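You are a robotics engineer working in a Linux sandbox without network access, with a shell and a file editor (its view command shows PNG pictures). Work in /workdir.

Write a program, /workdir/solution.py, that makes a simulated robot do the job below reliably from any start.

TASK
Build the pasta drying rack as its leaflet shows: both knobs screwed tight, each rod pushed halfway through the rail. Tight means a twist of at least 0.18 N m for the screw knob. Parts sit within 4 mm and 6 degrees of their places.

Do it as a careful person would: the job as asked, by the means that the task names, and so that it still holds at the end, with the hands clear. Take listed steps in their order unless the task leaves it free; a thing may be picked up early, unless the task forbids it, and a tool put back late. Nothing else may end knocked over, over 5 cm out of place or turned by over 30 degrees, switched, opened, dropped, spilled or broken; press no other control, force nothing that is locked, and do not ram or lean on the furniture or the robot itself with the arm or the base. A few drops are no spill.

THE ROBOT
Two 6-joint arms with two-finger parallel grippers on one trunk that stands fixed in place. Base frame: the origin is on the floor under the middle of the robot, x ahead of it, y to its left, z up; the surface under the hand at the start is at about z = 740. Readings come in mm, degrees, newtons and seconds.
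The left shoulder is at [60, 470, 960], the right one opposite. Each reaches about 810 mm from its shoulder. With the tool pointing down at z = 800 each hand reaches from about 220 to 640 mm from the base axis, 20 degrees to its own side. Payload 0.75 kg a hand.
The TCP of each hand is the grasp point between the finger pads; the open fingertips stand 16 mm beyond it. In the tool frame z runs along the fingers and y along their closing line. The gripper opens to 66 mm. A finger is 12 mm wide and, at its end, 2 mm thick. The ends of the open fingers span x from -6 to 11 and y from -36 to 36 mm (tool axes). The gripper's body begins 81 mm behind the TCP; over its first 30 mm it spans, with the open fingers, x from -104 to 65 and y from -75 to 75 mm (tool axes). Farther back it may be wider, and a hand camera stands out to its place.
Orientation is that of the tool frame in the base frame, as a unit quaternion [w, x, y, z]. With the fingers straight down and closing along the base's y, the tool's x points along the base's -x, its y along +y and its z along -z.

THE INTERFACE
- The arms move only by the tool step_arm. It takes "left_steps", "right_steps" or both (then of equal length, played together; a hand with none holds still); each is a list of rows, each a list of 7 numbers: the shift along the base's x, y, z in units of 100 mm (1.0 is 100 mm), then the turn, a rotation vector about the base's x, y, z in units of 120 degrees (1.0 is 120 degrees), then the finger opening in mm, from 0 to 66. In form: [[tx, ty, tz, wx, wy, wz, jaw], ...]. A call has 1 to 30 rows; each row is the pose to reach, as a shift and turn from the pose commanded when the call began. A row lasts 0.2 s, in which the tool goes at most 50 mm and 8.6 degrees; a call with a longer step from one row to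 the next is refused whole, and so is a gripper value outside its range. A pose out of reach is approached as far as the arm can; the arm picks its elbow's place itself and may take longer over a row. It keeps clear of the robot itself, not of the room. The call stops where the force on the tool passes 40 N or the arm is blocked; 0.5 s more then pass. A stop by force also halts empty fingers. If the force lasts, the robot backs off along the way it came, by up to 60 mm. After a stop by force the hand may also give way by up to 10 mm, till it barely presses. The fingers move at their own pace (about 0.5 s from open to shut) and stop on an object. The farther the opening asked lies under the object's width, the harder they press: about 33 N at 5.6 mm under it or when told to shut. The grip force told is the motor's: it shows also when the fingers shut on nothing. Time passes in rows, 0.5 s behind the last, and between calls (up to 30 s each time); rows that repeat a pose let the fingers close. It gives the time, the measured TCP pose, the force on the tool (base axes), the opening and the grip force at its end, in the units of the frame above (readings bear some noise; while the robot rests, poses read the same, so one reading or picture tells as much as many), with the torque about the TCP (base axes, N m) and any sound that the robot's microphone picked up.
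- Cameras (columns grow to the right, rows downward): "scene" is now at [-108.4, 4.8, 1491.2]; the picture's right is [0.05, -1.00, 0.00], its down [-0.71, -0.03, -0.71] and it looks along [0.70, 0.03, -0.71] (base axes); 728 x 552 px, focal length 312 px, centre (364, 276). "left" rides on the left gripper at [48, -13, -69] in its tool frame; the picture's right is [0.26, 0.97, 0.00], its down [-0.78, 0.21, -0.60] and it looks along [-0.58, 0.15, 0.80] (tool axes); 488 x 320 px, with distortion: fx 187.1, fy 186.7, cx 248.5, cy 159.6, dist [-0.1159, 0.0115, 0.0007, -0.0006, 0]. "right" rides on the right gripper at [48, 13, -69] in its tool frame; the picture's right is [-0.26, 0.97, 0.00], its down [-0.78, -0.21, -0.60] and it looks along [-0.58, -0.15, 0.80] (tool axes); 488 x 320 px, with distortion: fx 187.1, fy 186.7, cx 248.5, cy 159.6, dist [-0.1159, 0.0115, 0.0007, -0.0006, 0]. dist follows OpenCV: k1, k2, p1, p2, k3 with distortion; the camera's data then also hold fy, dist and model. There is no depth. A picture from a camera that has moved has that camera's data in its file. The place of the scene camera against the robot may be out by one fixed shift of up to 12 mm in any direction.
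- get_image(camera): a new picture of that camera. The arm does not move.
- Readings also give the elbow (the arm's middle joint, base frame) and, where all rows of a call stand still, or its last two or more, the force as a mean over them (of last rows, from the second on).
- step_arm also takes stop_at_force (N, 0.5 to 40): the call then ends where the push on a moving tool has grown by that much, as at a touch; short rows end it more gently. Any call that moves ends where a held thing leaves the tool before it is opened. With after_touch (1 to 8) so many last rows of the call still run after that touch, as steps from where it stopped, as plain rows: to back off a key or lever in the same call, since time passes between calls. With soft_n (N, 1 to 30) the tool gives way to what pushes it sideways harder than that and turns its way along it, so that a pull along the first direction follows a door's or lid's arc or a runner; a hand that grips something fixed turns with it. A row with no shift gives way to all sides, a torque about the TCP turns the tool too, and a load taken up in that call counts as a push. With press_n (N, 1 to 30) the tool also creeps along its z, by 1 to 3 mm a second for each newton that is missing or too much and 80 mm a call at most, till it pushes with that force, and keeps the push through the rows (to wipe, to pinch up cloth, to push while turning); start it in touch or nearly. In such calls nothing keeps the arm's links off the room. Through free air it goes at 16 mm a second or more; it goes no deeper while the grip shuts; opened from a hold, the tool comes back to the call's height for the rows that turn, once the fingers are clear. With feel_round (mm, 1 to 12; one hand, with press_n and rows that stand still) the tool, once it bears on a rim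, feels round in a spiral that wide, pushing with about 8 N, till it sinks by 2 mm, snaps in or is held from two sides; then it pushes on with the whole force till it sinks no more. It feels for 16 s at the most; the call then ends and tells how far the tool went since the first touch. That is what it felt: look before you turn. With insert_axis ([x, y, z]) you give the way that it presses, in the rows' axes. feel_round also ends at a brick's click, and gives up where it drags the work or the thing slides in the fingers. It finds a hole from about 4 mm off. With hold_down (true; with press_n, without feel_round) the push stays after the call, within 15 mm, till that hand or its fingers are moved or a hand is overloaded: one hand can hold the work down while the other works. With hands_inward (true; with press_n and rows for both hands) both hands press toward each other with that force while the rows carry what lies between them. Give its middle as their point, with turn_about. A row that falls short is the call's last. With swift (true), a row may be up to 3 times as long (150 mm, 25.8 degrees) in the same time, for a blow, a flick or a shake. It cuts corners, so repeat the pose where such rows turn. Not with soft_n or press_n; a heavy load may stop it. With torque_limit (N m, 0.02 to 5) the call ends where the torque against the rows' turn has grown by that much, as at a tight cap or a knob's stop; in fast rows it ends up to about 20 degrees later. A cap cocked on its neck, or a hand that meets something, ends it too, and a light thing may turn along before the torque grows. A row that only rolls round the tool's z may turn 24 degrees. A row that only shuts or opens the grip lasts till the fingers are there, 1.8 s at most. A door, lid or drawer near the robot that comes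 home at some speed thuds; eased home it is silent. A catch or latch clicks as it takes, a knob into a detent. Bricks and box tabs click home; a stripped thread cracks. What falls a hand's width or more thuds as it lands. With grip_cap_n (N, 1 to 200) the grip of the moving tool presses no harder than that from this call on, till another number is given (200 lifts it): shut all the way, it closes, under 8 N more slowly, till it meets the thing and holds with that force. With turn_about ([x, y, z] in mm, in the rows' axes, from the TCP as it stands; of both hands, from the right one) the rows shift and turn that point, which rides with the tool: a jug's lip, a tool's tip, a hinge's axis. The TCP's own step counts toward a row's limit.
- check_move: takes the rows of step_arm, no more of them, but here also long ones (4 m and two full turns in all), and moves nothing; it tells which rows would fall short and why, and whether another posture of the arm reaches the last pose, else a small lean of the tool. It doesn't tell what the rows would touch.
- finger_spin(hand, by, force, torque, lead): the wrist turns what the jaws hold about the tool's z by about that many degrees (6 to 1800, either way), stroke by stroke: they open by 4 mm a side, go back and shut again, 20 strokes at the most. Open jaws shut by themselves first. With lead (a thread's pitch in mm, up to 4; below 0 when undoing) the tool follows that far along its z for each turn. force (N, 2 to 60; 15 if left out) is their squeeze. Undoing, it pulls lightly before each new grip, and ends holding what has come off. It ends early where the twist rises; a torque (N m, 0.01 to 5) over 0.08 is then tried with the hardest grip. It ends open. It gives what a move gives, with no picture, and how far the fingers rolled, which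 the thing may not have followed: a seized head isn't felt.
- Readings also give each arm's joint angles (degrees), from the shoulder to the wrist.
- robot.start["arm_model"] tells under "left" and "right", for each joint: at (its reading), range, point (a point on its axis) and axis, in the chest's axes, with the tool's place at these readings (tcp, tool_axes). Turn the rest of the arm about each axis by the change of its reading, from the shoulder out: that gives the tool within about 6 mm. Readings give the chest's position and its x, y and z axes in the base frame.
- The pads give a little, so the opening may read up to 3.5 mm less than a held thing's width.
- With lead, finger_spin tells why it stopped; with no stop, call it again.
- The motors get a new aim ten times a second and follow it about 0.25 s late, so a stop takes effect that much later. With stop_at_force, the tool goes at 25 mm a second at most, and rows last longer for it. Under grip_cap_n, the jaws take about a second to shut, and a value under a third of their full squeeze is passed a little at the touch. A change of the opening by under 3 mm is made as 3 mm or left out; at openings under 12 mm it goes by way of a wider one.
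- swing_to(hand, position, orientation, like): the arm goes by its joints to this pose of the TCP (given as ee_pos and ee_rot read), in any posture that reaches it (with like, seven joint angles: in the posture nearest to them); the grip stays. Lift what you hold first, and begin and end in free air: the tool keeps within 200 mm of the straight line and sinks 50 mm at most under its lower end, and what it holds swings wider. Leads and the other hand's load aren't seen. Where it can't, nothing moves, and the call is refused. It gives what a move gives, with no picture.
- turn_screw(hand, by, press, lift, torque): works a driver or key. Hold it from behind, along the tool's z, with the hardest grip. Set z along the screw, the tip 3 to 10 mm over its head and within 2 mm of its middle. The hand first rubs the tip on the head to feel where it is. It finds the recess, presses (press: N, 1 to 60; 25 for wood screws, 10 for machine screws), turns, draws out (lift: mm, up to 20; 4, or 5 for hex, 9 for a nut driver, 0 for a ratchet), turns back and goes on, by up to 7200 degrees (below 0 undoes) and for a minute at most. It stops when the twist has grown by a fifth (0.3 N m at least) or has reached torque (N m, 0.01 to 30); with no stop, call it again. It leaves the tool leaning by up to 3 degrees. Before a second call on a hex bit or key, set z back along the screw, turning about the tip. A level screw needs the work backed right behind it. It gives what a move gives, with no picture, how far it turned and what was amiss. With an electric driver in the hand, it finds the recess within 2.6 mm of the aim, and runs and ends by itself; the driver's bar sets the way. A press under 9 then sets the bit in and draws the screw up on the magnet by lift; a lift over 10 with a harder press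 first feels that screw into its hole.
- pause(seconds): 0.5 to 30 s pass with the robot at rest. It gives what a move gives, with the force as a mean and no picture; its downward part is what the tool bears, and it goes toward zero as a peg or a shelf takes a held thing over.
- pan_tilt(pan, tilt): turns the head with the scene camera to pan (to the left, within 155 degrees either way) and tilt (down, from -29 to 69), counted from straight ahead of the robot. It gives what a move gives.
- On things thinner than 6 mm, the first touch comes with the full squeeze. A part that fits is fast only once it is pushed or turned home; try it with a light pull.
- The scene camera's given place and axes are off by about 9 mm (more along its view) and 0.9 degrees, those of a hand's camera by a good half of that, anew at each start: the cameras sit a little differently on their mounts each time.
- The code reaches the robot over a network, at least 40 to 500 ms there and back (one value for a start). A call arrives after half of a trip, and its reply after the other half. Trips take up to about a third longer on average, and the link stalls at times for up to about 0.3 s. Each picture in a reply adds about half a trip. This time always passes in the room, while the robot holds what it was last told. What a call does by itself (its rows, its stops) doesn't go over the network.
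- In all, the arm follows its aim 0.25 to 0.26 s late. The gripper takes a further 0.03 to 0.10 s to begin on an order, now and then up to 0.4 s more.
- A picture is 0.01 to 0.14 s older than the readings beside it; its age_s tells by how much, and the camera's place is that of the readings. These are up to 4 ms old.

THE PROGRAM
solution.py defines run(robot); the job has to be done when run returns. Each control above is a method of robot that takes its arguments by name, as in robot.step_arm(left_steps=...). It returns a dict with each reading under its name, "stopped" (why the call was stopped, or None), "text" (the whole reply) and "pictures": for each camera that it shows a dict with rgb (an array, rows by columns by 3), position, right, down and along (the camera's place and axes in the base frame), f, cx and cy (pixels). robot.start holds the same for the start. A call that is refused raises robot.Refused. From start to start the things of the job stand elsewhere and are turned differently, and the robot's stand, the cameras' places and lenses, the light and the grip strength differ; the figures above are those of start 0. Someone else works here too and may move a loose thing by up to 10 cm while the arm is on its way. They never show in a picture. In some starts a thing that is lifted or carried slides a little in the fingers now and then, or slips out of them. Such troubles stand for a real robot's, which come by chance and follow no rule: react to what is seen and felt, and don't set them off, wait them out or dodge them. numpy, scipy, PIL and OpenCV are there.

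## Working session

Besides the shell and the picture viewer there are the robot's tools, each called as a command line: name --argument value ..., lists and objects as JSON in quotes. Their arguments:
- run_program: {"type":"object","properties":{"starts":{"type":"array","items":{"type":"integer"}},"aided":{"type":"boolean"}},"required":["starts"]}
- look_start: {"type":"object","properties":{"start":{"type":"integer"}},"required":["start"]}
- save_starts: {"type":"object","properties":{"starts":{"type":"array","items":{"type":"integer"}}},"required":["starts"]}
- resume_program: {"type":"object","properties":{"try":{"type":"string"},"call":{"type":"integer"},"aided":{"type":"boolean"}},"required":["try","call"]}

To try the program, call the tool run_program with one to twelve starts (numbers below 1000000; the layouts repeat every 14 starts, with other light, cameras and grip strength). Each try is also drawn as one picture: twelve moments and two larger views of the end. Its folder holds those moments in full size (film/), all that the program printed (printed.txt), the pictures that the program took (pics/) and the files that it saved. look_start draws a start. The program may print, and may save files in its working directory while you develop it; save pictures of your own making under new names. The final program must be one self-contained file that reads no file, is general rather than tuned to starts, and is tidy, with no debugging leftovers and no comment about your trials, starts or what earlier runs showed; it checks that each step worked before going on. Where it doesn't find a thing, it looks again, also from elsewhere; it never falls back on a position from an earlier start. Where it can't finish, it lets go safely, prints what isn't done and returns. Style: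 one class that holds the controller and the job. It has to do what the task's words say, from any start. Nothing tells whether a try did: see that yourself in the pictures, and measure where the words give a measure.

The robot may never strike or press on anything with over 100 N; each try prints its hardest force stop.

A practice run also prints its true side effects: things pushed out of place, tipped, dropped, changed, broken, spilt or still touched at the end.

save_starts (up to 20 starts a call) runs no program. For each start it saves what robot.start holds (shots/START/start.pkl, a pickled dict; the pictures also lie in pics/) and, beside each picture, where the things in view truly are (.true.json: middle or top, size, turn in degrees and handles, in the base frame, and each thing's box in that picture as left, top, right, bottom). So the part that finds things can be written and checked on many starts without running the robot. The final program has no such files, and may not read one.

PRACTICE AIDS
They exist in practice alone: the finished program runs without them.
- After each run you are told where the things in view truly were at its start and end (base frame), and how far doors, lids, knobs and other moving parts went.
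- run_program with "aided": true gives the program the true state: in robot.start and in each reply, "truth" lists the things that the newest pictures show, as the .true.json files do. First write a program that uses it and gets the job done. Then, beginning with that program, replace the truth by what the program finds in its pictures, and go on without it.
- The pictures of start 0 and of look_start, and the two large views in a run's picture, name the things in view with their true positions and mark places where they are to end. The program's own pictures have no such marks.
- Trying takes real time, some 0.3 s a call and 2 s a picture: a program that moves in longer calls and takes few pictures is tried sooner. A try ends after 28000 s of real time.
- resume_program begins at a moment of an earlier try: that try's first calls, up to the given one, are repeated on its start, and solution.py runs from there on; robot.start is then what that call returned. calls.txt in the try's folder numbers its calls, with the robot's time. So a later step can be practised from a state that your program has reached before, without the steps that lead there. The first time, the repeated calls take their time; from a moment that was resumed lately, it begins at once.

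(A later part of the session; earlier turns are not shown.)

```bash
cd /workdir; cat src/g_build.py src/z_run.py; cat dev/harness.py dev/build.py dev/resume.py dev/sm.sh dev/lg.sh dev/v.py dev/ed.py
```

```text
    # ------------------------------------------------------------ putting parts together

    def offset(self, name):
        """How far a part is from its seat, as a twist in the seat's frame."""
        seat = self.seats[name]
        return twist(inv(self.where(seat.host) @ seat.T) @ self.where(name))

    def left(self, name):
        """How far a part still has to go along its way."""
        return -self.offset(name)[:3] @ self.seats[name].way

    def shortfall(self, name):
        """How far a part is from home; a rod can also have gone too far."""
        return abs(self.left(name)) if name.startswith("rod") else self.left(name)

    def scatter(self, name, covariance=None):
        """How uncertain a part's tips are against its seat: across its way, and along it."""
        seat = self.seats[name]
        if covariance is None:
            covariance = self.doubt(name, seat.host)
        tips = np.array([(A @ covariance @ A.T)[:3, :3] for tip in seat.tips for A in [adjoint(pose(-tip))]])
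        along = tips @ seat.way @ seat.way
        return np.sqrt([(np.trace(tips, axis1=1, axis2=2) - along).max(), along.max()])

    def observe(self, name):
        """Posts the free hand where its camera tells most about how a held part meets its seat."""
        seat, hand, T = self.seats[name], self.nodes[name].parent, self.where(name)
        poses = [self.aim_at(name, left) for left in np.linspace(0, seat.depth + 30, 3)]
        claimed = self.reach(hand, np.array(poses + [poses[0] @ pose(-50 * Z)]))
        known = inv(self.doubt(name, seat.host))
        shown = {n: (self.nodes[n].kind, self.where(n), self.surroundings(n)) for n in [name] + seat.guides}

        def information(view, n):
            weight, J = self.contour(view, *shown[n])[3:]
            pull = J.T @ weight / 0.4**2
            A = (J.T * weight) @ J / 0.4**2 - np.outer(pull, pull) / (weight.sum() / 0.4**2 + 16)
            to_part = adjoint(inv(shown[n][1]) @ T)
            return to_part.T @ self.temper(view, A, len(J)) @ A @ to_part * (len(J) > 20) + 1e-4 * np.eye(6)

        def worth(view):
            noise = inv(information(view, name)) + inv(sum(information(view, n) for n in seat.guides))
            across, along = self.scatter(name, inv(known + inv(noise)))
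            return -np.hypot(across, along) - 0.015 * view.effort

        mouth = carry(self.where(seat.host) @ seat.T @ pose(-seat.depth * seat.way), seat.tips)
        points = np.vstack([mouth, carry(T, seat.tips)])
        self.visit(OTHER[hand], self.viewpoints(OTHER[hand], points, (120, 260), (10, 70), 25, claimed[~np.isnan(claimed[:, 0])]), worth)

    def aim_at(self, name, left):
        """The tool pose that brings the held part so far short of its seat.

        Once the part has entered, the seat guides it, and only a slip along its way counts.
        """
        seat, grip = self.seats[name], self.nodes[name].T
        if seat.entered is not None:
            grip = seat.entered @ pose((inv(seat.entered) @ grip)[:3, 3] @ seat.way * seat.way)
        return self.where(seat.host) @ seat.T @ pose(-left * seat.way) @ inv(grip)

    def measure(self, name, limits=np.inf):
        """How far a held part is seen to be short of its seat, looking from new sides till it is so certain."""
        hand = self.nodes[name].parent
        seen = self.check_grip(name, [hand, OTHER[hand]])
        for _ in range(2):
            if not seen.intersection(self.seats[name].guides) or (self.scatter(name) > limits).any():
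                self.observe(name)
                seen |= self.check_grip(name, [OTHER[hand]])
        log("   offset", self.offset(name), "sd", self.scatter(name).round(2).tolist())
        return self.left(name)

    def advance(self, name, left, pace, push=None, limits=np.inf):
        """Moves the held part to so far short of its seat; returns how far short it is seen to be."""
        self.glide(self.nodes[name].parent, self.aim_at(name, left), pace, push)
        return self.measure(name, limits)

    def back_out(self, name):
        """Draws a held part straight back till it is clear of its seat."""
        seat, hand = self.seats[name], self.nodes[name].parent
        way = self.where(seat.host)[:3, :3] @ seat.T[:3, :3] @ seat.way
        self.glide(hand, pose((self.left(name) - seat.depth - 25) * way) @ self.where(hand), 6, 0 * Z)
        seat.entered = None

    def insert(self, plan, **seat):
        """Fetches a part and slides it into a seat.

        The seat is a pose T on a host. The part gets there along a way (in its own frame), by a
        depth, with its tips ahead; the guides are the parts that show where it has to go in.
        """
        name, hand, depth = plan.name, plan.hand, seat["depth"]
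        seat = self.seats[name] = SimpleNamespace(hold=plan.hold, entered=None, **seat)
        self.fetch(plan)
        self.travel(hand, self.reach(hand, self.aim_at(name, depth + 30)))
        self.check_grip(name, [hand])
        for attempt in range(9):
            if attempt % 2 == 0:
                self.observe(name)
            self.advance(name, depth + 16, 10, limits=(0.8, 1.5))
            self.advance(name, depth + 5, 6)
            grip = self.nodes[name].T
            if self.advance(name, depth - 7, 3, 0 * Z) < depth - 3:
                seat.entered = grip
                if self.slide(name) if name.startswith("rod") else self.push_home(name):
                    return self.release(name)
            self.back_out(name)
        raise Setback(f"the {name} does not go in")

    def push_home(self, name):
        """Pushes the held part the rest of its way; tells whether it got there."""
        return any(self.advance(name, -beyond, 5, 0 * Z) < 1.5 for beyond in (4, 8, 12))

    def slide(self, name):
        """Slides a rod along in a light grip, which slips before the rod can jam and tip the rack.

        Tells whether the rod is far enough in to stay.
        """
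        node, seat = self.nodes[name], self.seats[name]
        self.set_jaw(node.parent, 0, LIGHT_GRIP)
        for _ in range(10):
            left = self.left(name)
            if abs(left) < 1.2 or np.linalg.norm((inv(seat.entered) @ node.T)[:3, 3]) > 14:
                break
            step = np.clip(left + 0.5 * np.sign(left), -35, 35)
            self.P[node.slot, node.slot] += np.diag(np.square([0.5 + 0.06 * abs(step), 0, 0, 0, 0, 0]))
            self.advance(name, left - step, 6, 0 * Z, (np.inf, 1 if abs(left) < 35 else 3))
        if self.left(name) < seat.depth - 25:
            return True
        self.set_jaw(node.parent, 0)
        return False

    def release(self, name):
        """Lets go of a part that is in its seat, and sees how it stays there."""
        seat, node = self.seats[name], self.nodes[name]
        hand, seat.entered = node.parent, None
        self.glide(hand, self.where(hand), 5, 0 * Z)
        self.add(name, seat.host, self.relative(name, seat.host)[0], np.r_[1 + np.abs(seat.way), 1, 1, 1], node.kind)
        self.let_go(hand, seat.hold.opening, 50)
        if not any([self.look(camera, self.landmarks(name)).fits[name].seen for camera in (hand, OTHER[hand])]):
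            self.suspects.add(name)
            raise Setback(f"the {name} did not stay in its place")
        log("   final", self.offset(name), self.scatter(name))

    def reseat(self, name):
        """Takes a part that sits short of its seat, or beyond it, and slides it there."""
        seat = self.seats[name]
        plan = self.choose(name, HANDS, seat.hold, (self.where(seat.host) @ seat.T)[None], 0 * Z)
        if plan is None:
            raise Setback(f"the {name} is out of place and out of reach")
        self.grasp(plan)
        seat.entered = inv(self.where(plan.hand)) @ self.where(seat.host) @ seat.T @ pose(-self.left(name) * seat.way)
        self.observe(name)
        if not (self.slide(name) if name.startswith("rod") else self.push_home(name)):
            self.back_out(name)
            raise Setback(f"the {name} does not go home")
        self.release(name)

    def set_post(self):
        taken = [np.sign(self.seats[n].T[0, 3]) for n in self.mounted("post")]
        seats = np.concatenate([pose((s * SOCKET_X, 0, SOCKET_FLOOR)) @ turns(Z, 4) for s in (-1, 1) if s not in taken])
        places, depth = self.where("base 1") @ seats, COLLAR_TOP - SOCKET_FLOOR
        plan = cheapest(self.choose(n, HANDS, SHAPES["post"].holds[0], places, (depth + 30) * Z, -places[:, 1, 3] / 100)
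                        for n in self.loose("post"))
        if plan is None:
            name = min(self.loose("post"), key=lambda n: self.within_reach(["right"], self.where(n)[None])[0])
            return self.relocate(name, lambda places: self.within_reach(["right"], places))
        self.insert(plan, host="base 1", T=seats[plan.place], way=-Z, depth=depth,
                    tips=lattice((-13, 13), (-13, 13), [0]), guides=["base 1"])

    def set_rail(self):
        a, b = sorted((carry(self.nodes[n].T, STUD_TOP * Z[None])[0] for n in self.parts("post")), key=lambda p: p[0])
        middle = [*(a + b)[:2] / 2, SOCKET_FLOOR + POST_HEIGHT + RAIL_HEIGHT / 2]
        seats = pose(middle, np.arctan2(b[1] - a[1], b[0] - a[0]) / DEG * Z) @ turns(Z, 2)
        depth = STUD_TOP - POST_HEIGHT
        plan = self.choose("rail 1", HANDS, SHAPES["rail"].holds[0], self.where("base 1") @ seats, (depth + 30) * Z)
        if plan is None:
            return self.relocate("rail 1", lambda places: self.within_reach(["right"], places))
        self.insert(plan, host="base 1", T=seats[plan.place], way=-Z, depth=depth,
                    tips=lattice((-SOCKET_X, SOCKET_X), [0], [-RAIL_HEIGHT / 2]), guides=self.parts("post"))

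    def set_knob(self):
        """Puts a knob on a free stud, as far as it goes without turning."""
        taken = [self.nodes[n].parent for n in self.mounted("knob")]
        seats = [(n, pose((KNOB_SEAT + THREAD) * Z) @ T) for n in self.parts("post") if n not in taken for T in turns(Z, 12)]
        places, depth = np.array([self.where(n) @ T for n, T in seats]), STUD_TOP - KNOB_SEAT - THREAD
        plan = cheapest(self.choose(n, HANDS, SHAPES["knob"].holds[0], places, (depth + 30) * Z) for n in self.loose("knob"))
        if plan is None:
            return self.relocate(self.loose("knob")[0], lambda places: self.within_reach(HANDS, places))
        host, T = seats[plan.place]
        self.insert(plan, host=host, T=T, way=-Z, depth=depth, tips=np.zeros((1, 3)), guides=[host, "rail 1"])

    def tighten(self, name):
        """Screws a knob down in long strokes of the wrist, then twists it till the fingers slip."""
        hold, host = SHAPES["knob"].holds[0], self.nodes[name].parent
        upright = hold.grips[hold.grips[:, 2, 2] < -0.999]
        height = np.clip(self.nodes[name].T[2, 3] - KNOB_SEAT, 0, THREAD)

        def goal(grip, above=0):
            return self.where(host) @ pose((KNOB_SEAT + height + above) * Z) @ grip

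        hand = min(HANDS, key=lambda h: self.strain(h, goal(upright), 44, [name]).min())
        wound = np.abs(self.reach(hand, goal(upright, 40))[:, 5] - SIDE[hand] * STROKE / 2)
        grip = upright[np.nan_to_num(wound, nan=999).argmin()]
        self.go_home(OTHER[hand])
        self.jaw[hand] = hold.opening
        self.travel(hand, self.reach(hand, goal(grip, 40)))
        self.sight(hand, name, 0.5)
        self.glide(hand, goal(grip, 20))
        self.glide(hand, goal(grip), 6)
        snug = False
        for _ in range(14):
            self.settle(hand, goal(grip), (1.2, 1.2, 2))
            self.set_jaw(hand, 0)
            if not self.grips(hand, hold):
                break
            if snug:
                torque = max(self.roll(hand, 12, 4) for _ in range(2))
                log("   torque", torque, self.opening[hand], twist(inv(goal(grip)) @ self.where(hand)))
                if torque > TIGHT:
                    self.tight.add(name)
                    break
            else:
                snug = self.roll(hand, STROKE, torque_limit=0.2) > 0.15 or self.reply["stopped"]
                height = 0 if snug else max(height - STROKE / 360, 0)
                log("   stroke", self.reply["time"], self.reply[hand + "_wrist_torque"], self.opening[hand], twist(inv(goal(grip)) @ self.where(hand)))
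            if self.reply["stopped"]:
                self.regain(hand)
            self.set_jaw(hand, 44)
            self.roll(hand, twist(inv(self.where(hand)) @ goal(grip) @ about(Z, STROKE / 2))[5] - STROKE / 2)
        self.add(name, host, pose((KNOB_SEAT + height) * Z), [0.3, 0.3, 2, 0.3, 0.3, 0.1], "knob")
        self.let_go(hand, hold.opening, 50)
        self.sight(hand, name, 0.5)
        log("   final", twist(self.nodes[name].T))
        if name not in self.tight:
            raise Setback(f"the {name} does not get tight")

    def set_rod(self):
        """Pushes a rod halfway through the rail, filling the holes from right to left."""
        rail, depth, rolls = self.where("rail 1"), ROD_HALF + 13, np.arange(-15, 16, 5)
        front = about(Z, -90 * np.sign(rail[1, 0]))
        taken = [round((inv(front) @ self.seats[n].T)[1, 3] / HOLE_PITCH) for n in self.mounted("rod")]
        hole = min(k for k in range(-3, 4) if k not in taken)
        seats, plans = front @ pose(hole * HOLE_PITCH * Y) @ about(X, rolls), []
        for name in self.loose("rod"):
            for hold, flip in zip(SHAPES["rod"].holds, turns(Z, 2)):
                plans.append(self.choose(name, ["left"], hold, rail @ seats @ flip, -(depth + 30) * (rail @ front)[:3, 0],
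                                         0.3 * (rolls / 15)**2 + self.where(name)[1, 3] / 60))
                if plans[-1]:
                    plans[-1].flip = flip
        plan = cheapest(plans)
        if plan is None:
            return self.relocate(self.loose("rod")[0], lambda places: self.within_reach(["left"], places) + 4 * places[:, 1, 0]**2)
        self.insert(plan, host="rail 1", T=seats[plan.place] @ plan.flip, way=plan.flip[:3, 0], depth=depth,
                    tips=carry(plan.flip, ROD_HALF * X[None]), guides=["rail 1"])

    # ------------------------------------------------------------ the job

    def withdraw(self, hand):
        """Gets a hand out of whatever it was at, puts down what it holds, and takes it home."""
        self.regain(hand)
        held = [n for n in self.parts() if self.nodes[n].parent == hand]
        seat = self.seats.get(held[0]) if held else None
        if seat and seat.entered is not None and self.left(held[0]) < max(seat.depth - 25, 8):
            self.suspects.update(held)
            self.release(held[0])
        elif held and self.opening[hand] > 2.5:
            self.set_jaw(hand, 0)
            if seat and np.linalg.norm(self.offset(held[0])[:3]) < seat.depth + 20:
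                self.back_out(held[0])
            self.put_down(held[0])
        elif self.clearance(hand, self.q[hand], self.obstacles(hand)) < 25 or self.jaw[hand] == 0:
            self.forget(held)
            self.let_go(hand, min(self.opening[hand] + 14, OPEN) if self.jaw[hand] == 0 else self.jaw[hand], 50)
        self.jaw[hand] = OPEN
        self.go_home(hand)

    def recover(self):
        for hand in sorted(HANDS, key=lambda h: self.jaw[h] == 0):
            self.withdraw(hand)
        self.scan()

    def verify(self):
        """Looks the finished rack over from both sides."""
        for name in self.mounted("rod"):
            slot = self.nodes[name].slot
            self.P[slot.start, slot.start] += 9
        views = self.inspect(self.parts())
        self.suspects = {n for n in self.mounted() if not any(view.fits[n].seen for view in views) or self.scatter(n)[1] > 1.5}
        log("   verify", {n: np.r_[self.offset(n), self.scatter(n)].round(1).tolist() for n in self.mounted()}, self.suspects)
        self.prune(views)

    def next_step(self):
        """What there is to do next, by the leaflet's order; None when the rack is built."""
        if "base 1" in self.parts() and np.any(np.array(gap(self.bench, self.where("base 1"))) > [25, 8]):
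            return self.move_base
        for name in self.mounted():
            if name.startswith("knob") and name not in self.tight:
                return lambda: self.tighten(name)
            if self.shortfall(name) > 2.5:
                return lambda: self.reseat(name)
        for kind, step in (("post", self.set_post), ("rail", self.set_rail), ("knob", self.set_knob), ("rod", self.set_rod)):
            if len(self.mounted(kind)) < SHAPES[kind].count:
                return step if self.loose(kind) and "base 1" in self.parts() else self.scan
        return None

    def unfinished(self):
        missing = [f"{shape.count - len(self.mounted(kind))} {kind}(s) not mounted" for kind, shape in SHAPES.items()
                   if kind != "base" and len(self.mounted(kind)) < shape.count]
        return (missing + [f"{n} not tight" for n in self.mounted("knob") if n not in self.tight]
                + [f"{n} out of place" for n in self.mounted() if self.shortfall(n) > 2.5])

    def run(self):
        self.wake_up()
        self.work(self.scan)

    def work(self, step):
        setbacks = 0
        for _ in range(90):
            try:
                mounted = len(self.mounted())
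                step()
                self.unrest *= len(self.mounted()) <= mounted
                checked, step = step == self.verify, self.next_step()
                if step is None and checked:
                    break
                step = step or self.verify
            except (Setback, self.robot.Refused) as trouble:
                log("SETBACK", trouble)
                print("Setback:", trouble)
                step, setbacks, self.unrest = self.recover, setbacks + 1, self.unrest + 0.7
                if setbacks > 15:
                    break
        for hand in HANDS:
            try:
                self.withdraw(hand)
            except (Setback, self.robot.Refused) as trouble:
                print("Setback:", trouble)
        print("Not done: " + ", ".join(self.unfinished()) if self.unfinished() else "The rack is built.")


def run(robot):
    PastaRack(robot).run()

# ================= dev harness
import pickle as _pk, time as _time, base64 as _b64, traceback as _tb, copy as _copy
np.set_printoptions(suppress=True,linewidth=250,precision=1)
_REAL=4200
_LOG=open('log.txt','w')
def log(*a):
    print(*a,file=_LOG); _LOG.flush()
class _Robot:
    def __init__(s,r): s.r=r; s.n=_CALL0; s.start=r.start; s.Refused=r.Refused; s.truth=None; s.said=set(); s.t0=_time.time()
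    def __getattr__(s,k):
        f=getattr(s.r,k)
        def g(**kw):
            if _time.time()-s.t0>_REAL or _time.process_time()>500 or s.n-_CALL0>1500: raise RuntimeError('dev time guard')
            s.n+=1; r=f(**kw)
            if k=='get_image': s.pic=r['pictures'][kw['camera']]; s.truth=r.get('truth')
            else:
                odd=[l for l in r['text'].split('\n') if not l.startswith(('time','left_','right_','chest','head','left joints','right joints'))]
                new=[l for l in odd if l not in s.said or 'so far' not in l]; s.said|=set(odd)
                if new: log(f'   #{s.n} {k} TEXT',new)
            return r
        return g
_SKIP=('robot','photos','moves')
class Dev(PastaRack):
    def state(s): return _pk.dumps({k:({a:b for a,b in v.items() if a not in('pictures','truth')} if k=='reply' else v) for k,v in s.__dict__.items() if k not in _SKIP})
    def mark(s,tag):
        log(f'== CHECKPOINT {tag} call {s.robot.n} t={s.reply["time"]}'); open(f'ck_{s.robot.n}.pkl','wb').write(s.state())
    def photo(s,camera):
        st=s.state(); v=super().photo(camera); v.camera=camera; v.n=s.robot.n
        pic=dict(s.robot.pic); pic['rgb']=cv2.imencode('.png',pic['rgb'])[1]
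        _pk.dump(dict(camera=camera,state=st,pic=pic,truth=s.robot.truth),open(f'ph_{v.n:03d}.pkl','wb')); return v
    def track(s,view,names,play):
        before={n:s.where(n) for n in names}; T0=view.T
        r=super().track(view,names,play); _pk.dump((view.T,view.balls,r),open(f'fit_{view.n:03d}.pkl','wb'))
        log(f' #{view.n} look {view.camera} dcam',twist(inv(T0)@view.T),' '.join(f"{n.replace(' ','')}:{x.matched}/{x.shown}{'w%d'%(100*x.wrong) if x.wrong>.05 else ''}{('M' if x.moved else '') if x.seen else '!'}"+(f"({gap(before[n],s.where(n))[0]:.1f}mm,{gap(before[n],s.where(n))[1]:.1f}d)" if gap(before[n],s.where(n))[0]>.9 or gap(before[n],s.where(n))[1]>.9 and n[0]!='k' else '') for n,x in r.items() if x.shown and (x.seen or x.shown>14)))
        return r
    def drive(s,hand,path,*a,**k):
        q0=s.q[hand]; t0=s.reply['time']; r=super().drive(hand,path,*a,**k); q=s.q[hand]
        e=s.where(hand)[:3,3]-s.true_links(hand,path[-1])[6,:3,3]
        s.moves.append((hand,q0,path[-1],q,joint_angles(hand,s.aim[hand]),s.heading[hand].copy(),k.get('push',a[1] if len(a)>1 else None) is None,np.r_[s.reply[hand+'_wrist_force'],s.reply[hand+'_wrist_torque']]))
        log(f' #{s.robot.n} drive {hand} t={s.reply["time"]} ({s.reply["time"]-t0:.1f}) at',s.where(hand)[:3,3],'err',e,'dq',q-path[-1],'F',s.reply[hand+'_wrist_force'],'w',s.opening[hand],'' if r else 'STOPPED')
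        return r
    def search(s,kind,views,count,lies):
        t=_time.time(); r=super().search(kind,views,count,lies); log(f' search {kind} {len(r)}/{count} in {_time.time()-t:.1f}s',*[twist(T)[[0,1,2,5]] for T in r]); return r
def _wrap(name):
    f=getattr(PastaRack,name)
    def g(s,*a,**k):
        s.mark(name+' '+' '.join(x for x in a if isinstance(x,str))); return f(s,*a,**k)
    setattr(Dev,name,g)
for _n in _MARKS:
    if hasattr(PastaRack,_n): _wrap(_n)
def run(robot):
    t=_time.time(); r=_Robot(robot)
    if _STATE:
        d=Dev.__new__(Dev); d.__dict__.update(_pk.loads(_b64.b64decode(_STATE))); d.robot=r
        for h in HANDS:
            if not hasattr(d.lens[h],'mount'): d.lens[h].mount=inv(tool_pose(h,d.q[h]))@camera_pose(r.get_image(camera=h)['pictures'][h])
    else: d=Dev(r)
    d.moves=[]
    try: _main(d)
    except Exception: log(_tb.format_exc()); print(_tb.format_exc()[-600:])
    d.mark('end'); _pk.dump(d.moves,open('moves.pkl','wb'))
    for n in d.parts(): log(n,twist(d.where(n)))
    print('real',round(_time.time()-t),'cpu',round(_time.process_time()))
# build.py [exp.py] [checkpoint.pkl]  -> solution.py with dev harness;  build.py final -> clean
import sys,glob,base64,os,re
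R=os.path.dirname(os.path.abspath(__file__))+'/..'
src=''.join(open(f).read() for f in sorted(glob.glob(R+'/src/[a-z]_*.py')))
if sys.argv[1:]!=['final']:
    exp=[a for a in sys.argv[1:] if a.endswith('.py')]; ck=[a for a in sys.argv[1:] if a.endswith('.pkl')]
    src+=f"\n_STATE={base64.b64encode(open(ck[0],'rb').read()) if ck else None!r}\n_CALL0={int(re.findall(r'ck_(\d+)',ck[0])[0]) if ck else 0}\n_MARKS='scan move_base set_post set_rail set_knob set_rod tighten reseat relocate recover verify'.split()\n"
    src+=open(R+'/dev/harness.py').read()+(open(exp[0]).read() if exp else '\ndef _main(d): d.run()\n')
open(R+'/solution.py','w').write(src); compile(src,'s','exec')
def _main(d): d.work(lambda: None)
#!/bin/bash
# sm.sh run : one line per start
for d in /workdir/runs/$(printf %03d $1)_start*; do
echo "## ${d##*start}: $(grep -a 'CHECKPOINT\|SETBACK\|Error' $d/log.txt | sed 's/== CHECKPOINT //; s/ call /#/; s/ t=.*//; s/set_//; s/SETBACK/!!/; s/  */ /g; s/ #/#/; s/move_base/mb/; s/tighten knob ./ti/; s/relocate/reloc/' | tr '\n' ' ') t=$(grep -a 'CHECKPOINT end' $d/log.txt | sed 's/.*t=//')"
done
#!/bin/bash
# lg.sh run start from_call [to_call]
f=/workdir/runs/$(printf %03d $1)_start$2/log.txt
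awk -v a=${3:-0} -v b=${4:-99999} '{ if (match($0,/#[0-9]+/)) n=substr($0,RSTART+1,RLENGTH-1)+0; if (n>=a && n<=b) print }' $f | grep -v '^\(rod\|post\|rail\|knob\|base\) [0-9] \[' | grep -v '^    \|^  File' | sed 's/  */ /g; s/\[ /[/g; s/ \]/]/g; s/-0\. /0 /g; s/\. / /g; s/\.\]/]/g'
# v.py cols zoom run:start:n[,n..] ...   -> m.png (logged fits)
import sys
from off import *
ims=[]
for a in sys.argv[3:]:
    r,s,ns=a.split(':')
    for n in ns.split(','):
        c,v=load_photo(int(r),int(s),int(n)); f=f'{rd(int(r),int(s))}/fit_{int(n):03d}.pkl'
        res=pickle.load(open(f,'rb'))[2] if os.path.exists(f) else {}
        im=overlay(v,res,int(sys.argv[2])); cv2.putText(im,f'{s}:{n}',(5,20),0,.6,(255,0,0),2); ims.append(im)
grid(ims,int(sys.argv[1]),D+'/m.png')
def sub(f,a,b):
    f='/workdir/src/'+[x for x in __import__('os').listdir('/workdir/src') if x.startswith(f)][0]
    s=open(f).read(); assert s.count(a)==1,(f,a,s.count(a)); open(f,'w').write(s.replace(a,b))
```

```bash
cd /workdir; dev/sm.sh 22 | cut -c1-1200; dev/lg.sh 22 23 223 345 | cut -c1-230
```

```text
## 17: scan#5 mb#37 reloc knob 1#37 mb#57 mb#71 mb#84 mb#99 post#99 post#141 rail#172 knob#205 ti#236 knob#291 ti#326 rod#383 rod#430 rod#490 rod#534 rod#577 rod#618 rod#674 verify#721 end#739  t=1075.7
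## 19: scan#5 mb#41 mb#55 mb#70 mb#87 mb#100 mb#114 post#114 post#168 rail#209 knob#243 ti#278 knob#333 ti#369 rod#438 rod#485 rod#528 rod#575 rod#617 rod#659 rod#707 verify#753 end#771  t=1106.4
## 23: scan#5 mb#39 !! the base 1 is not where it was recover#43 scan#49 mb#69 mb#83 post#83 reloc post 1#83 post#101 post#133 reloc post 2#133 post#152 rail#185 knob#223 !! the knob 2 has shifted in the fingers recover#311 scan#326 reseat rail 1#366 !! the rail 1 does not go home recover#385 scan#398 post#425 post#458 reloc post 2#458 !! the post 2 is out of reach recover#458 scan#465 scan#537 post#563 reloc post 2#563 !! the post 2 is not where it was recover#567 scan#573 post#668 reloc post 2#668 !! the post 2 is out of reach recover#668 scan#671 post#690 reloc post 2#690 !! the post 2 is out of reach recover#690 scan#693 post#713 reloc post 2#713 !! the post 2 is out of reach recover#713 scan#716 post#735 reloc post 2#735 !! the post 2 is out of reach recover#735 scan#738 post#756 reloc post 2#756 !! the post 2 is out of reach recover#756 scan#759 post#777 reloc post 2#777 !! the post 2 is out of reach recover#777 scan#779 post#799 reloc post 2#799 !! the post 2 is out of reach recover#799 scan#801 post#819 reloc post 2#819 !! the post 2 is out of reach recover#819 scan#821 post#841 reloc post 2#841 !! the post 2 is out of reach recover#841 scan#843 post#862 reloc post 2#862 !!
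## 27: scan#5 scan#93 mb#167 mb#180 !! the base 1 is not where it was recover#182 scan#187 scan#276 scan#356 scan#437 scan#517 scan#586 mb#654 mb#669 !! the base 1 is not where it was recover#671 scan#675 mb#753 !! the base 1 is not where it was recover#755 scan#758 scan#849 scan#934 scan#1014 mb#1082 mb#1099 mb#1114 mb#1128 !! the base 1 is not where it was recover#1132 scan#1138 scan#1213 scan#1290 scan#1378 mb#1472 !! the base 1 is not where it was recover#1474 scan#1477 scan#1568 scan#1651 mb#1733 !! the base 1 is not where it was recover#1735 scan#1738 mb#1823 mb#1837 !! the base 1 is not where it was recover#1839 scan#1843 scan#1924 mb#2018 !! the base 1 is not where it was recover#2020 scan#2023 mb#2098 !! the base 1 is not where it was recover#2100 scan#2106 mb#2185 reloc knob 1#2185 mb#2206 mb#2219 mb#2232 mb#2246 !! the base 1 is not where it was recover#2249 scan#2252 scan#2334 scan#2422 scan#2497 scan#2578 scan#2657 mb#2750 !! the base 1 is not where it was recover#2752 scan#2756 scan#2848 scan#2941 scan#3027 mb#3103 !! the base 1 is not where it was recover#3105 scan#3108 scan#3185 mb#3281 !! the base 1 is not where it was recover#3283 scan#3286 mb#3369 mb#3383 !! the 
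 #223 look left dcam [0 -0.1 0 0 0 -0] base1:12/13w7 post1:26/28 post2:42/42 rail1:84/95(1.3mm,0.5d)
 final [-0.5 -0.4 0.7 -0.1 0 0] [0.6 0.7]
== CHECKPOINT set_knob call 223 t=356.5
 #225 drive right t=364.9 (8.4) at [522.5 -332.5 846.1] err [2.1 -0.4 -0.3] dq [0 0.2 -0.2 -0.3 -0.3 0.1] F [-0.8, -0.1, 1.9] w 66.1 
 #226 look right dcam [-0.2 0.5 0.4 0 -0.1 0.1] base1:117/130 post2:40/40 knob2:43/50
 #227 drive right t=366.5 (1.6) at [519.4 -333.1 797.9] err [-1 -0.5 -0.1] dq [0.1 -0.1 0.2 -0.4 0 0.2] F [1.9, 1.2, 2.4] w 51.9 
 #228 look right dcam [0.2 0.3 0.2 0 0 0] base1:63/71M(1.2mm,0.6d) post2:14/14(2.3mm,0.7d) knob2:48/52
 #229 drive right t=367.9 (1.4) at [519.8 -333.1 781.3] err [-0.5 -0.4 -0.7] dq [0 -0.1 0.3 -0.2 -0.3 0.2] F [-6.6, -1.1, 1.1] w 51.9 
 #230 drive right t=369.3 (1.4) at [520.5 -333.4 766.9] err [0.2 -0.8 1] dq [0 -0.2 0.1 -0.2 0 0.2] F [-5.2, -1.9, 2.3] w 51.9 
 #232 drive right t=371.7 (1.4) at [525.1 -332.6 784.7] err [3.1 0.8 3.1] dq [0 -0.4 0.1 0.1 -0.8 -0.2] F [7.3, 2.7, -4.9] w 29.9 
 #233 drive right t=373.3 (1.6) at [525.2 -333 819.7] err [0 -0.4 0] dq [0 -0.1 0.2 -0.1 -0.2 -0] F [-1.1, -0.1, -4.0] w 29.9 
 #234 look right dcam [0.1 0 0 0 0 -0] base1:49/53 knob2:29/40(1.5mm,0.2d)
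 #236 drive right t=381.4 (8.1) at [339.3 -96.1 999.4] err [-1.3 -0.2 2.3] dq [0 -0.3 0.1 0.2 0.1 0.1] F [0.6, 0.0, -5.0] w 29.9 
 #237 look right dcam [0 0 0 0 0.1 0] base1:39/39M(1.3mm,0.8d) rail1:18/18(1.1mm,0.8d) knob2:29/40
 #238 drive left t=386.4 (5.0) at [246 -49.1 987.3] err [-1 0.1 -1.8] dq [0 0 0.1 0.3 -0.2 -0.3] F [-0.7, 10.0, -1.0] w 66.1 
 #239 drive right t=387.6 (1.2) at [337.1 -96.8 980.1] err [-0.8 -1.4 -2.7] dq [-0.1 -0.1 0.7 0.1 -0.4 0] F [0.9, 0.4, 3.2] w 29.9 
 #240 look right dcam [0 0 0 0 0 0] base1:21/21 rail1:17/17 knob2:29/40
 #241 look left dcam [0.2 0.1 -0.2 -0.1 0 -0.1] base1:28/28 rail1:134/136 post1:24/25 post2:35/35(1.0mm,0.1d) knob2:30/41(0.9mm,0.1d)
 offset [0.7 3.8 17.9 0.3 -0.4 -0.2] sd [0.61, 0.46]
 #242 drive right t=389.4 (1.8) at [337.9 -94.8 971.3] err [-0.1 -0.5 -1] dq [-0.1 0.1 0 0.1 0.2 0.1] F [0.3, -0.6, 2.6] w 29.9 
 #243 look right dcam [0 0 0.1 0 0 0] base1:22/22 rail1:14/15 knob2:25/40
 #244 look left dcam [0.1 0 -0.3 0 0 -0] base1:28/28 rail1:133/135 post1:24/25 post2:35/35 knob2:32/40
 offset [0.2 1.8 8.9 0.5 -0.3 -0.2] sd [0.52, 0.43]
 #245 drive right t=391.6 (2.2) at [337.9 -93.3 964.6] err [0 1.2 4.3] dq [0.1 -0.3 -0.3 0 0.1 0.2] F [3.3, 5.7, 13.5] w 29.9 
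 #246 look right dcam [0.1 0 0.1 0 0 -0] base1:22/22 rail1:12/12 knob2:20/40
 #247 look left dcam [0 0.1 0 0 0 -0] base1:28/28 rail1:134/137 post1:24/25 post2:35/35 knob2:31/41
 offset [-0.3 -0.1 2.1 -0.3 0.2 -0.1] sd [0.48, 0.42]
 #248 drive right t=394.1 (2.5) at [337.8 -93.2 992.5] err [-0.3 1.2 0.3] dq [0.1 0.2 -0.3 0 0.2 0.1] F [0.4, 1.1, -4.4] w 29.9 
 #249 drive right t=395.1 (1.0) at [338.4 -96.1 985.8] err [0.5 -1.8 2.6] dq [-0.2 -0.2 -0.2 0 0.5 0.1] F [0.6, 1.0, 2.2] w 29.9 
 #250 look right dcam [0.3 -0.1 0.1 0 0 0] base1:23/31 rail1:12/12 knob2:26/40
 #251 look left dcam [0.1 0 0.1 -0.1 0 -0] base1:28/28 rail1:137/139M post1:25/26 post2:33/33 knob2:31/43
 #252 drive left t=400.1 (5.0) at [305 -22.9 971.8] err [2 -0.3 0] dq [-0.3 0.1 -0.4 0.6 -0.7 -1.2] F [2.8, -8.1, -2.0] w 66.1 
 #253 look left dcam [0.3 -0.1 -0.1 -0.1 0.1 -0.1] base1:11/11 rail1:49/56 post2:49/49 knob2:30/56
 offset [-1.2 1.5 21.7 0.4 -0.3 -0.3] sd [0.54, 0.39]
 #254 drive right t=401.6 (1.5) at [338.2 -94 972.4] err [0.8 0.9 0.3] dq [0 0.3 -0.6 0.1 0.4 0.1] F [1.5, 0.9, 3.4] w 29.9 
 #255 look right dcam [0.1 0 0.1 0 0 -0] base1:22/22 rail1:12/12 knob2:27/40
 #256 look left dcam [0.1 0.1 0 0 0 -0] base1:11/11 rail1:48/56 post2:49/49 knob2:27/61
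 offset [-0.7 0.2 10.2 0.2 -0.2 -0.2] sd [0.45, 0.38]
 #257 drive right t=404.0 (2.4) at [337.9 -93.2 964.1] err [0.7 1.8 4.1] dq [0.1 -0.2 -0.5 0 0.1 0.1] F [3.7, 5.7, 14.2] w 29.9 
 #258 look right dcam [-0.1 0 0.1 0 0 -0.1] base1:22/22 rail1:15/15 knob2:20/39
 #259 look left dcam [-0.1 0 0.1 0 0 0] base1:11/11 rail1:49/54 post2:49/49 knob2:27/59
 offset [-0.6 -0.9 2 -0.4 0.2 0] sd [0.42, 0.37]
 #260 drive right t=405.8 (1.8) at [337.8 -93.2 964] err [0.5 1.8 6] dq [0.1 -0.6 -0.2 0 -0.2 0] F [3.5, 4.2, 15.8] w 29.9 
 #261 look right dcam [0 0 0.1 0 0 -0] base1:22/22 rail1:15/15 knob2:19/39
 #262 look left dcam [-0.1 0 0.1 0 0 0] base1:11/11 rail1:52/57 post2:49/49 knob2:32/60
 offset [-0.4 -0.8 1.9 -0.7 0.3 0] sd [0.4, 0.36]
 #263 drive right t=407.7 (1.9) at [337.8 -93 963.9] err [0.5 1.8 10] dq [0.1 -1.2 0 0 -0.5 0] F [3.0, 3.9, 18.6] w 29.9 
 #264 look right dcam [0 0 0.1 0 0 -0] base1:23/23 rail1:15/15 knob2:20/39
 #265 look left dcam [-0.1 -0.1 0.1 0 0 -0] base1:11/11 rail1:48/53 post2:49/49 knob2:28/60
 offset [-0.6 -1.4 1.9 -1.2 0.7 0] sd [0.39, 0.36]
 #266 drive right t=409.7 (2.0) at [338.1 -92.9 963.7] err [0.8 1.9 13.8] dq [0.1 -1.6 -0.1 -0.1 -0.4 0.1] F [3.1, 4.0, 20.4] w 29.9 
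 #267 look right dcam [-0.1 0 0.1 0 0 -0] base1:23/23 rail1:15/15 knob2:20/38
 #268 look left dcam [-0.2 0 0.1 0 0 -0] base1:11/11 rail1:47/52 post2:49/49 knob2:28/60
 offset [-1 -1.5 1.7 -1.4 1 -0] sd [0.38, 0.35]
 #269 drive right t=412.1 (2.4) at [337.2 -93.1 987.6] err [-0.9 1 -4.3] dq [0.2 0.4 0.2 -0.1 -0.3 0.1] F [0.2, 1.2, -6.8] w 29.9 
 #270 drive left t=417.0 (4.9) at [237.2 -53.4 977] err [0.7 3.8 -1.8] dq [-0.2 -0.4 0.8 0.5 -0.1 0] F [-1.3, 9.7, 0.1] w 66.1 
 #271 drive right t=418.0 (1.0) at [337.4 -93.7 984.2] err [-0.1 1.2 1.3] dq [0.2 -0.1 -0.2 -0.2 -0.1 0.2] F [-4.1, -4.9, -1.8] w 29.9 
 #272 look right dcam [0.1 -0.1 0 0 0 -0] base1:38/38 rail1:14/15 knob2:27/38
 #273 look left dcam [0.2 -0.3 0 0 -0.1 0] base1:39/39 rail1:131/143 post1:44/46 post2:46/46 knob2:26/41
 offset [-0.1 0 22.5 0.1 0.1 -0] sd [0.38, 0.36]
 #274 drive right t=420.0 (2.0) at [336.8 -95.9 970] err [-0.5 -1 -1.8] dq [0 -0.1 0.6 -0.1 -0.4 0.1] F [-0.2, 1.2, 3.7] w 29.9 
 #275 look right dcam [0.1 -0.1 0.1 0 0 0] base1:22/22 rail1:12/12 knob2:23/39
 #276 look left dcam [0.1 0 -0.1 0 0 -0] base1:40/40 rail1:136/147 post1:45/46 post2:46/46 knob2:27/40
 offset [0.3 2.3 8.2 0.3 -0.1 -0] sd [0.35, 0.36]
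 #277 drive right t=422.2 (2.2) at [337.8 -93.9 963.8] err [0.5 0.9 4] dq [0.1 -0.3 -0.4 -0.2 0.2 0] F [2.6, 2.4, 11.9] w 29.9 
 #278 look right dcam [0.1 -0.1 0.1 0 0 0] base1:22/22 rail1:11/11 knob2:19/39
 #279 look left dcam [-0.1 0 0 0 0 0] base1:40/40 rail1:137/146 post1:45/46 post2:46/46 knob2:30/39
 offset [-0.4 -0.2 2 -0.3 0.2 0.1] sd [0.32, 0.36]
 #280 drive right t=424.6 (2.4) at [336.9 -94.2 989.9] err [-0.6 0.6 -1.9] dq [0.1 0.3 -0.1 0 0.2 0] F [-0.6, 0.4, -4.4] w 29.9 
 #281 drive right t=425.6 (1.0) at [336.9 -95.8 982] err [-0.4 -1 -0.8] dq [0 -0.3 0.6 0 -0.5 -0.1] F [5.0, 8.4, 1.6] w 29.9 
 #282 look right dcam [0.1 -0.1 0 0 0 -0.1] base1:35/38 rail1:11/12 knob2:28/40
 #283 look left dcam [0.2 0 -0.1 0 0 -0] base1:40/40 rail1:138/148 post1:45/46 post2:46/46 knob2:26/40
 offset [-0.1 2 20.2 -0.1 0 0.1] sd [0.35, 0.37]
 #284 drive right t=427.4 (1.8) at [335.7 -96 972.7] err [-1.5 -1.2 0.9] dq [0 -0.5 0.5 0.2 -0.2 -0.2] F [0.9, 0.2, 2.3] w 29.9 
 #285 look right dcam [0.1 -0.1 0 0 0 0] base1:21/21 rail1:15/15 knob2:26/40
 #286 look left dcam [0 0.1 -0.1 -0.1 0 -0] base1:40/40 rail1:134/145 post1:46/46 post2:46/46 knob2:27/39
 offset [1.3 2.4 10.9 -0.1 -0.3 0.2] sd [0.32, 0.36]
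 #287 drive right t=430.0 (2.6) at [337.4 -93 963.7] err [0.3 1.8 3.9] dq [0 -0.2 -0.4 0.2 0.1 -0.2] F [2.8, 3.0, 12.8] w 29.9 
 #288 look right dcam [-0.1 0 0.1 0 0 -0] base1:23/23 rail1:15/15 knob2:20/38
 #289 look left dcam [-0.2 0.1 0 0 0 -0] base1:40/40 rail1:138/149 post1:46/46 post2:47/47 knob2:33/40
 offset [-0.2 -0.8 2.2 -0.5 0.1 0.2] sd [0.3, 0.36]
 #290 drive right t=432.4 (2.4) at [335.1 -93.7 986.2] err [-2.2 0.4 -5.6] dq [0.3 0.4 0.5 0 -0.2 0.1] F [1.0, 1.6, -6.6] w 29.9 
 #291 drive left t=435.8 (3.4) at [284.6 -35.5 961.7] err [-0.7 0.3 0.6] dq [0.1 -0.1 0 0.4 0.2 -0.2] F [1.9, -8.6, -3.1] w 66.1 
 #292 drive right t=436.8 (1.0) at [336.6 -94.8 981.1] err [-0.6 -0.1 -1.7] dq [0 -0.1 0.5 0 -0.5 0.1] F [1.0, 2.0, 1.4] w 29.9 
 #293 look right dcam [0 -0.1 0 0 0 -0] base1:22/38w39! knob2:18/39
 #294 look left dcam [0.8 0.1 0 0 0.1 -0] rail1:6/52w28! post2:29/30 knob2:24/51
 offset [0.5 1.3 19.5 0 -0.1 -0.1] sd [0.37, 0.38]
 #295 drive right t=438.8 (2.0) at [337.2 -95.3 971.4] err [0 -0.6 -0.3] dq [-0.1 -0.1 0.3 0.1 -0.2 0.1] F [-0.7, 1.3, 2.0] w 29.9 
 #296 look right dcam [0 0 0 0 0 0] base1:22/22 knob2:19/39
 #297 look left dcam [0 0 -0.1 0 0 -0.1] rail1:8/55w25! post2:30/30 knob2:23/51
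 offset [-0.1 1.6 9.5 0 -0.1 -0.2] sd [0.36, 0.38]
 #298 drive right t=441.2 (2.4) at [337.1 -93.1 963.9] err [0 1.6 4.1] dq [0.2 -0.1 -0.7 -0.2 0.5 0.1] F [-2.2, -2.6, 7.2] w 29.9 
 #299 look right dcam [0 0 0 0 0 0] base1:22/22 rail1:13/13 knob2:19/40
 #300 look left dcam [0.1 0.3 -0.4 0.1 -0.1 -0.1] rail1:65/70 post2:29/30 knob2:22/49
 offset [0.3 -0.4 2.2 0 0.2 0.1] sd [0.33, 0.36]
 #301 drive right t=443.6 (2.4) at [336.4 -93.3 986.6] err [-0.6 1 -5.2] dq [0.1 0.6 0 0 -0.1 0] F [0.2, 1.1, -6.8] w 29.9 
 #302 drive right t=444.6 (1.0) at [338.3 -93.8 984.4] err [1 0.9 1.7] dq [0 0.3 -0.8 0 0.5 -0.1] F [2.4, 5.7, -1.1] w 29.9 
 #303 look right dcam [0 -0.1 0 0.1 0 0] base1:23/28w7 knob2:17/38
 #304 look left dcam [0 0 0 0 0 -0] rail1:12/55w32! post2:29/30M(1.7mm,0.4d) knob2:25/51
 #305 drive left t=449.4 (4.8) at [257.6 -81.6 945.1] err [0.2 0.3 -3.3] dq [0 0.2 0.2 0 -0.1 0.6] F [-0.8, 12.6, 2.7] w 66.1 
 #306 look left dcam [0 0.1 0.2 -0.1 0 -0] base1:23/24 rail1:25/89w15! post1:43/43 post2:31/37 knob2:29/50M(2.9mm,0.2d)
 #307 drive left t=454.2 (4.8) at [293.8 -28.2 966.5] err [-0.2 0.2 0.6] dq [-0.1 -0.1 0.2 -0.6 -0.1 0.2] F [1.2, -9.0, -2.8] w 66.1 
 #308 look left dcam [0.1 0 0 0 0 -0] rail1:10/38w15! post2:28/29 knob2:22/53!
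 #308 look left dcam [0 0 0 0 0 0] knob2:23/51!
 offset [0.5 0.3 26.8 -0.1 -0.1 -0.3] sd [0.91, 0.64]
 #309 drive right t=456.2 (2.0) at [338.3 -92.5 967.2] err [-0.5 1.4 -1.7] dq [0.1 0.4 -0.2 0.1 0 0.3] F [0.8, 0.5, 1.7] w 29.9 
 #310 look right dcam [0.1 -0.1 0.1 0.1 0.1 0] base1:22/22 rail1:15/15 knob2:19/40!
 #310 look right dcam [0 0 0 0 0 -0] knob2:19/41!
 #311 look left dcam [-0.5 -1 -0.4 0.2 -0.2 0.1] rail1:56/61 post2:28/30 knob2:20/47!
 #311 look left dcam [0 0 0 0 0 -0] knob2:20/48!
SETBACK the knob 2 has shifted in the fingers
== CHECKPOINT recover call 311 t=456.2
 #313 drive left t=462.5 (4.5) at [362.5 420.8 1179] err [0.5 1.1 1] dq [0 -0.1 0 -0.3 -0.2 0.2] F [1.1, -0.2, -4.4] w 66.1 
 #316 drive right t=465.8 (1.8) at [339.1 -92.4 986.8] err [0.7 0.3 -2.6] dq [0 0.4 -0.1 -0.1 0 0] F [3.1, 5.1, -4.1] w 29.9 
 #318 drive right t=474.6 (8.8) at [444 -216.8 807.6] err [0 -0.2 -0.8] dq [0.1 0.1 0.1 -0.4 -0.1 0.4] F [1.3, 0.8, 2.6] w 29.9 
 #319 look right dcam [-0.1 0 0 0 0 0] base1:41/41 knob2:29/40M(2.3mm,0.6d)
 #320 drive right t=476.8 (2.2) at [442.9 -216.2 774.9] err [0.3 -0.2 -0.2] dq [0 0.1 -0.2 -0.2 0.2 -0.1] F [-1.0, -0.8, 2.5] w 29.9 
 #321 drive right t=478.1 (1.3) at [443.8 -216.4 766] err [1.2 -0.4 2.4] dq [-0.1 -0.2 -0.1 -0.1 0.3 -0.3] F [-0.8, -0.3, 11.7] w 29.9 
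 #323 drive right t=480.5 (1.4) at [442.2 -218.5 781.4] err [-0.3 -1.4 -0.1] dq [-0.1 0 0 0 0.2 -0.2] F [-0.7, -0.4, -3.2] w 51.9 
 #324 drive right t=482.3 (1.8) at [441.3 -217.9 819.5] err [-0.8 0.2 -1.9] dq [0.1 0.1 0.3 0 -0.4 -0.3] F [-0.5, 0.2, -3.7] w 51.9 
 #325 look right dcam [-0.7 -0.5 -0.3 0 0 0.1] base1:55/56(2.3mm,0.2d) post2:25/32M(2.3mm,0.2d) knob2:42/50(1.4mm,0.1d)
 #326 drive right t=488.8 (6.5) at [361.6 -413.2 1179.1] err [0.6 1.4 1.4] dq [0.2 0.2 -0.5 0.1 0.3 -0.3] F [1.1, 0.9, -3.3] w 66.1 
== CHECKPOINT scan call 326 t=488.8
 #327 look scene dcam [0.6 0 0 0 0 -0] base1:153/172(0.9mm,0.1d)
 #328 look left dcam [0 0 0 0 0 0] 
 #329 drive left t=492.0 (3.2) at [238.3 108.7 1107.4] err [-1 1.6 -4] dq [0 -0.2 0.8 0 -0.2 -0.2] F [-1.7, 3.1, -0.3] w 66.1 
 #330 look left dcam [-0.1 0 0 0 -0.2 -0] base1:98/103(3.6mm,1.7d) rod1:96/96 rod2:95/96 rod3:94/96 rod4:96/96 rod5:91/96 rod6:94/96 rod7:95/96 rail1:105/131M(3.6mm,1.7d) post1:44/53(1.5mm,1.7d) post2:15/51w21!(7.3mm,1.7d) knob1:3
 #331 drive left t=495.6 (3.6) at [56.1 116.6 990.1] err [0.5 -1.7 -2] dq [-0.1 0.5 -0.2 -0.3 0 -0] F [0.6, -0.4, 2.2] w 66.1 
 #332 look left dcam [-0.1 -0.4 0.5 0.1 0 -0.1] base1:105/135M(1.0mm,1.1d) rod1:89/96 rod2:76/96 rod3:52/96 rod4:54/96 rod5:32/96! rod6:21/59 rod7:14/59! rail1:9/48w14!(0.8mm,1.1d) post1:52/66(1.4mm,1.1d) post2:57/59(3.4mm,1.1d) k
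 #333 drive left t=501.2 (5.6) at [498.1 275.9 1127.5] err [-0.6 -1.2 0.3] dq [0.2 -0.1 0 0 0 0.1] F [2.9, -0.7, 3.9] w 66.1 
 #334 look left dcam [0 0.3 -0.4 0 0 -0.1] base1:35/35 rod1:50/75 rod2:49/80 rod3:84/84 rod4:87/90 rod5:96/96 rod6:96/96 rod7:96/96 rail1:34/83w18! post1:57/62 post2:14/43w13! knob1:45/56
 #335 drive left t=506.0 (4.8) at [362.4 419.3 1178.5] err [0.1 -0.4 0.5] dq [0.3 0 -0.1 -0.3 0.1 0.4] F [6.4, -0.9, 6.5] w 66.1 
 #336 look right dcam [0 0 0 0 0 0] 
 #337 drive right t=508.2 (2.2) at [237.1 -341.2 1080.1] err [-0.7 -1.2 1.6] dq [-0.2 -0.3 -0.2 0 0.4 -0.6] F [3.0, 1.3, 3.7] w 66.1 
 #338 look right dcam [-0.2 0.1 -0.2 0 0.1 -0.1] base1:72/84(1.1mm,0.3d) rod6:19/20 rail1:20/31w16!(1.0mm,0.3d) post1:27/28 post2:24/63w26!(1.8mm,0.3d) knob1:54/64 knob2:48/61
 #339 drive right t=513.2 (5.0) at [309.9 -287.8 1114.2] err [-1.8 1.5 -2.2] dq [0.3 0.1 0.2 0.4 0 0.4] F [-1.7, -5.3, -4.0] w 66.1 
 #340 look right dcam [-0.1 -0.3 -0.2 -0.1 0 -0.1] base1:145/152 rod1:44/74 rod2:13/74! rod3:9/39! rod4:7/39! rod6:31/36 rail1:6/52w13! post1:13/33! post2:18/64!(1.1mm,0.2d) knob1:50/61 knob2:52/57
 #341 drive right t=518.2 (5.0) at [346 -315.7 1110.8] err [1 -0.9 -1.1] dq [-0.2 0.1 0.1 -0.1 -0.1 -0.3] F [-5.1, -1.1, -3.3] w 66.1 
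 #342 look right dcam [0.2 0.2 0.1 -0.1 0 0] base1:129/156w12! rod1:12/16 rod2:8/16! rail1:20/75! post2:26/62 knob1:51/61 knob2:53/56
 #343 drive right t=520.6 (2.4) at [359.8 -413.3 1178.8] err [-1.1 1.2 0.7] dq [0.2 -0.2 0 0.1 0.1 0.1] F [5.3, 1.0, 5.0] w 66.1 
 #344 look scene dcam [1.8 0.6 0.4 0 -0.1 0] base1:155/173(3.0mm,0.9d) rod1:96/96 rod2:96/96 rod3:95/96 rod4:95/96 rod5:94/96 rod6:96/96 rod7:96/96 rail1:134/134M(3.1mm,0.9d) post1:53/57(3.3mm,0.9d) post2:25/58(4.0mm,0.9d) knob1:5
 #345 drive left t=524.3 (3.7) at [396.3 108.6 1087.4] err [-0.5 2 0.6] dq [-0.1 -0.4 0.5 -0.2 0 0] F [-4.3, 4.7, -1.7] w 66.1 
```

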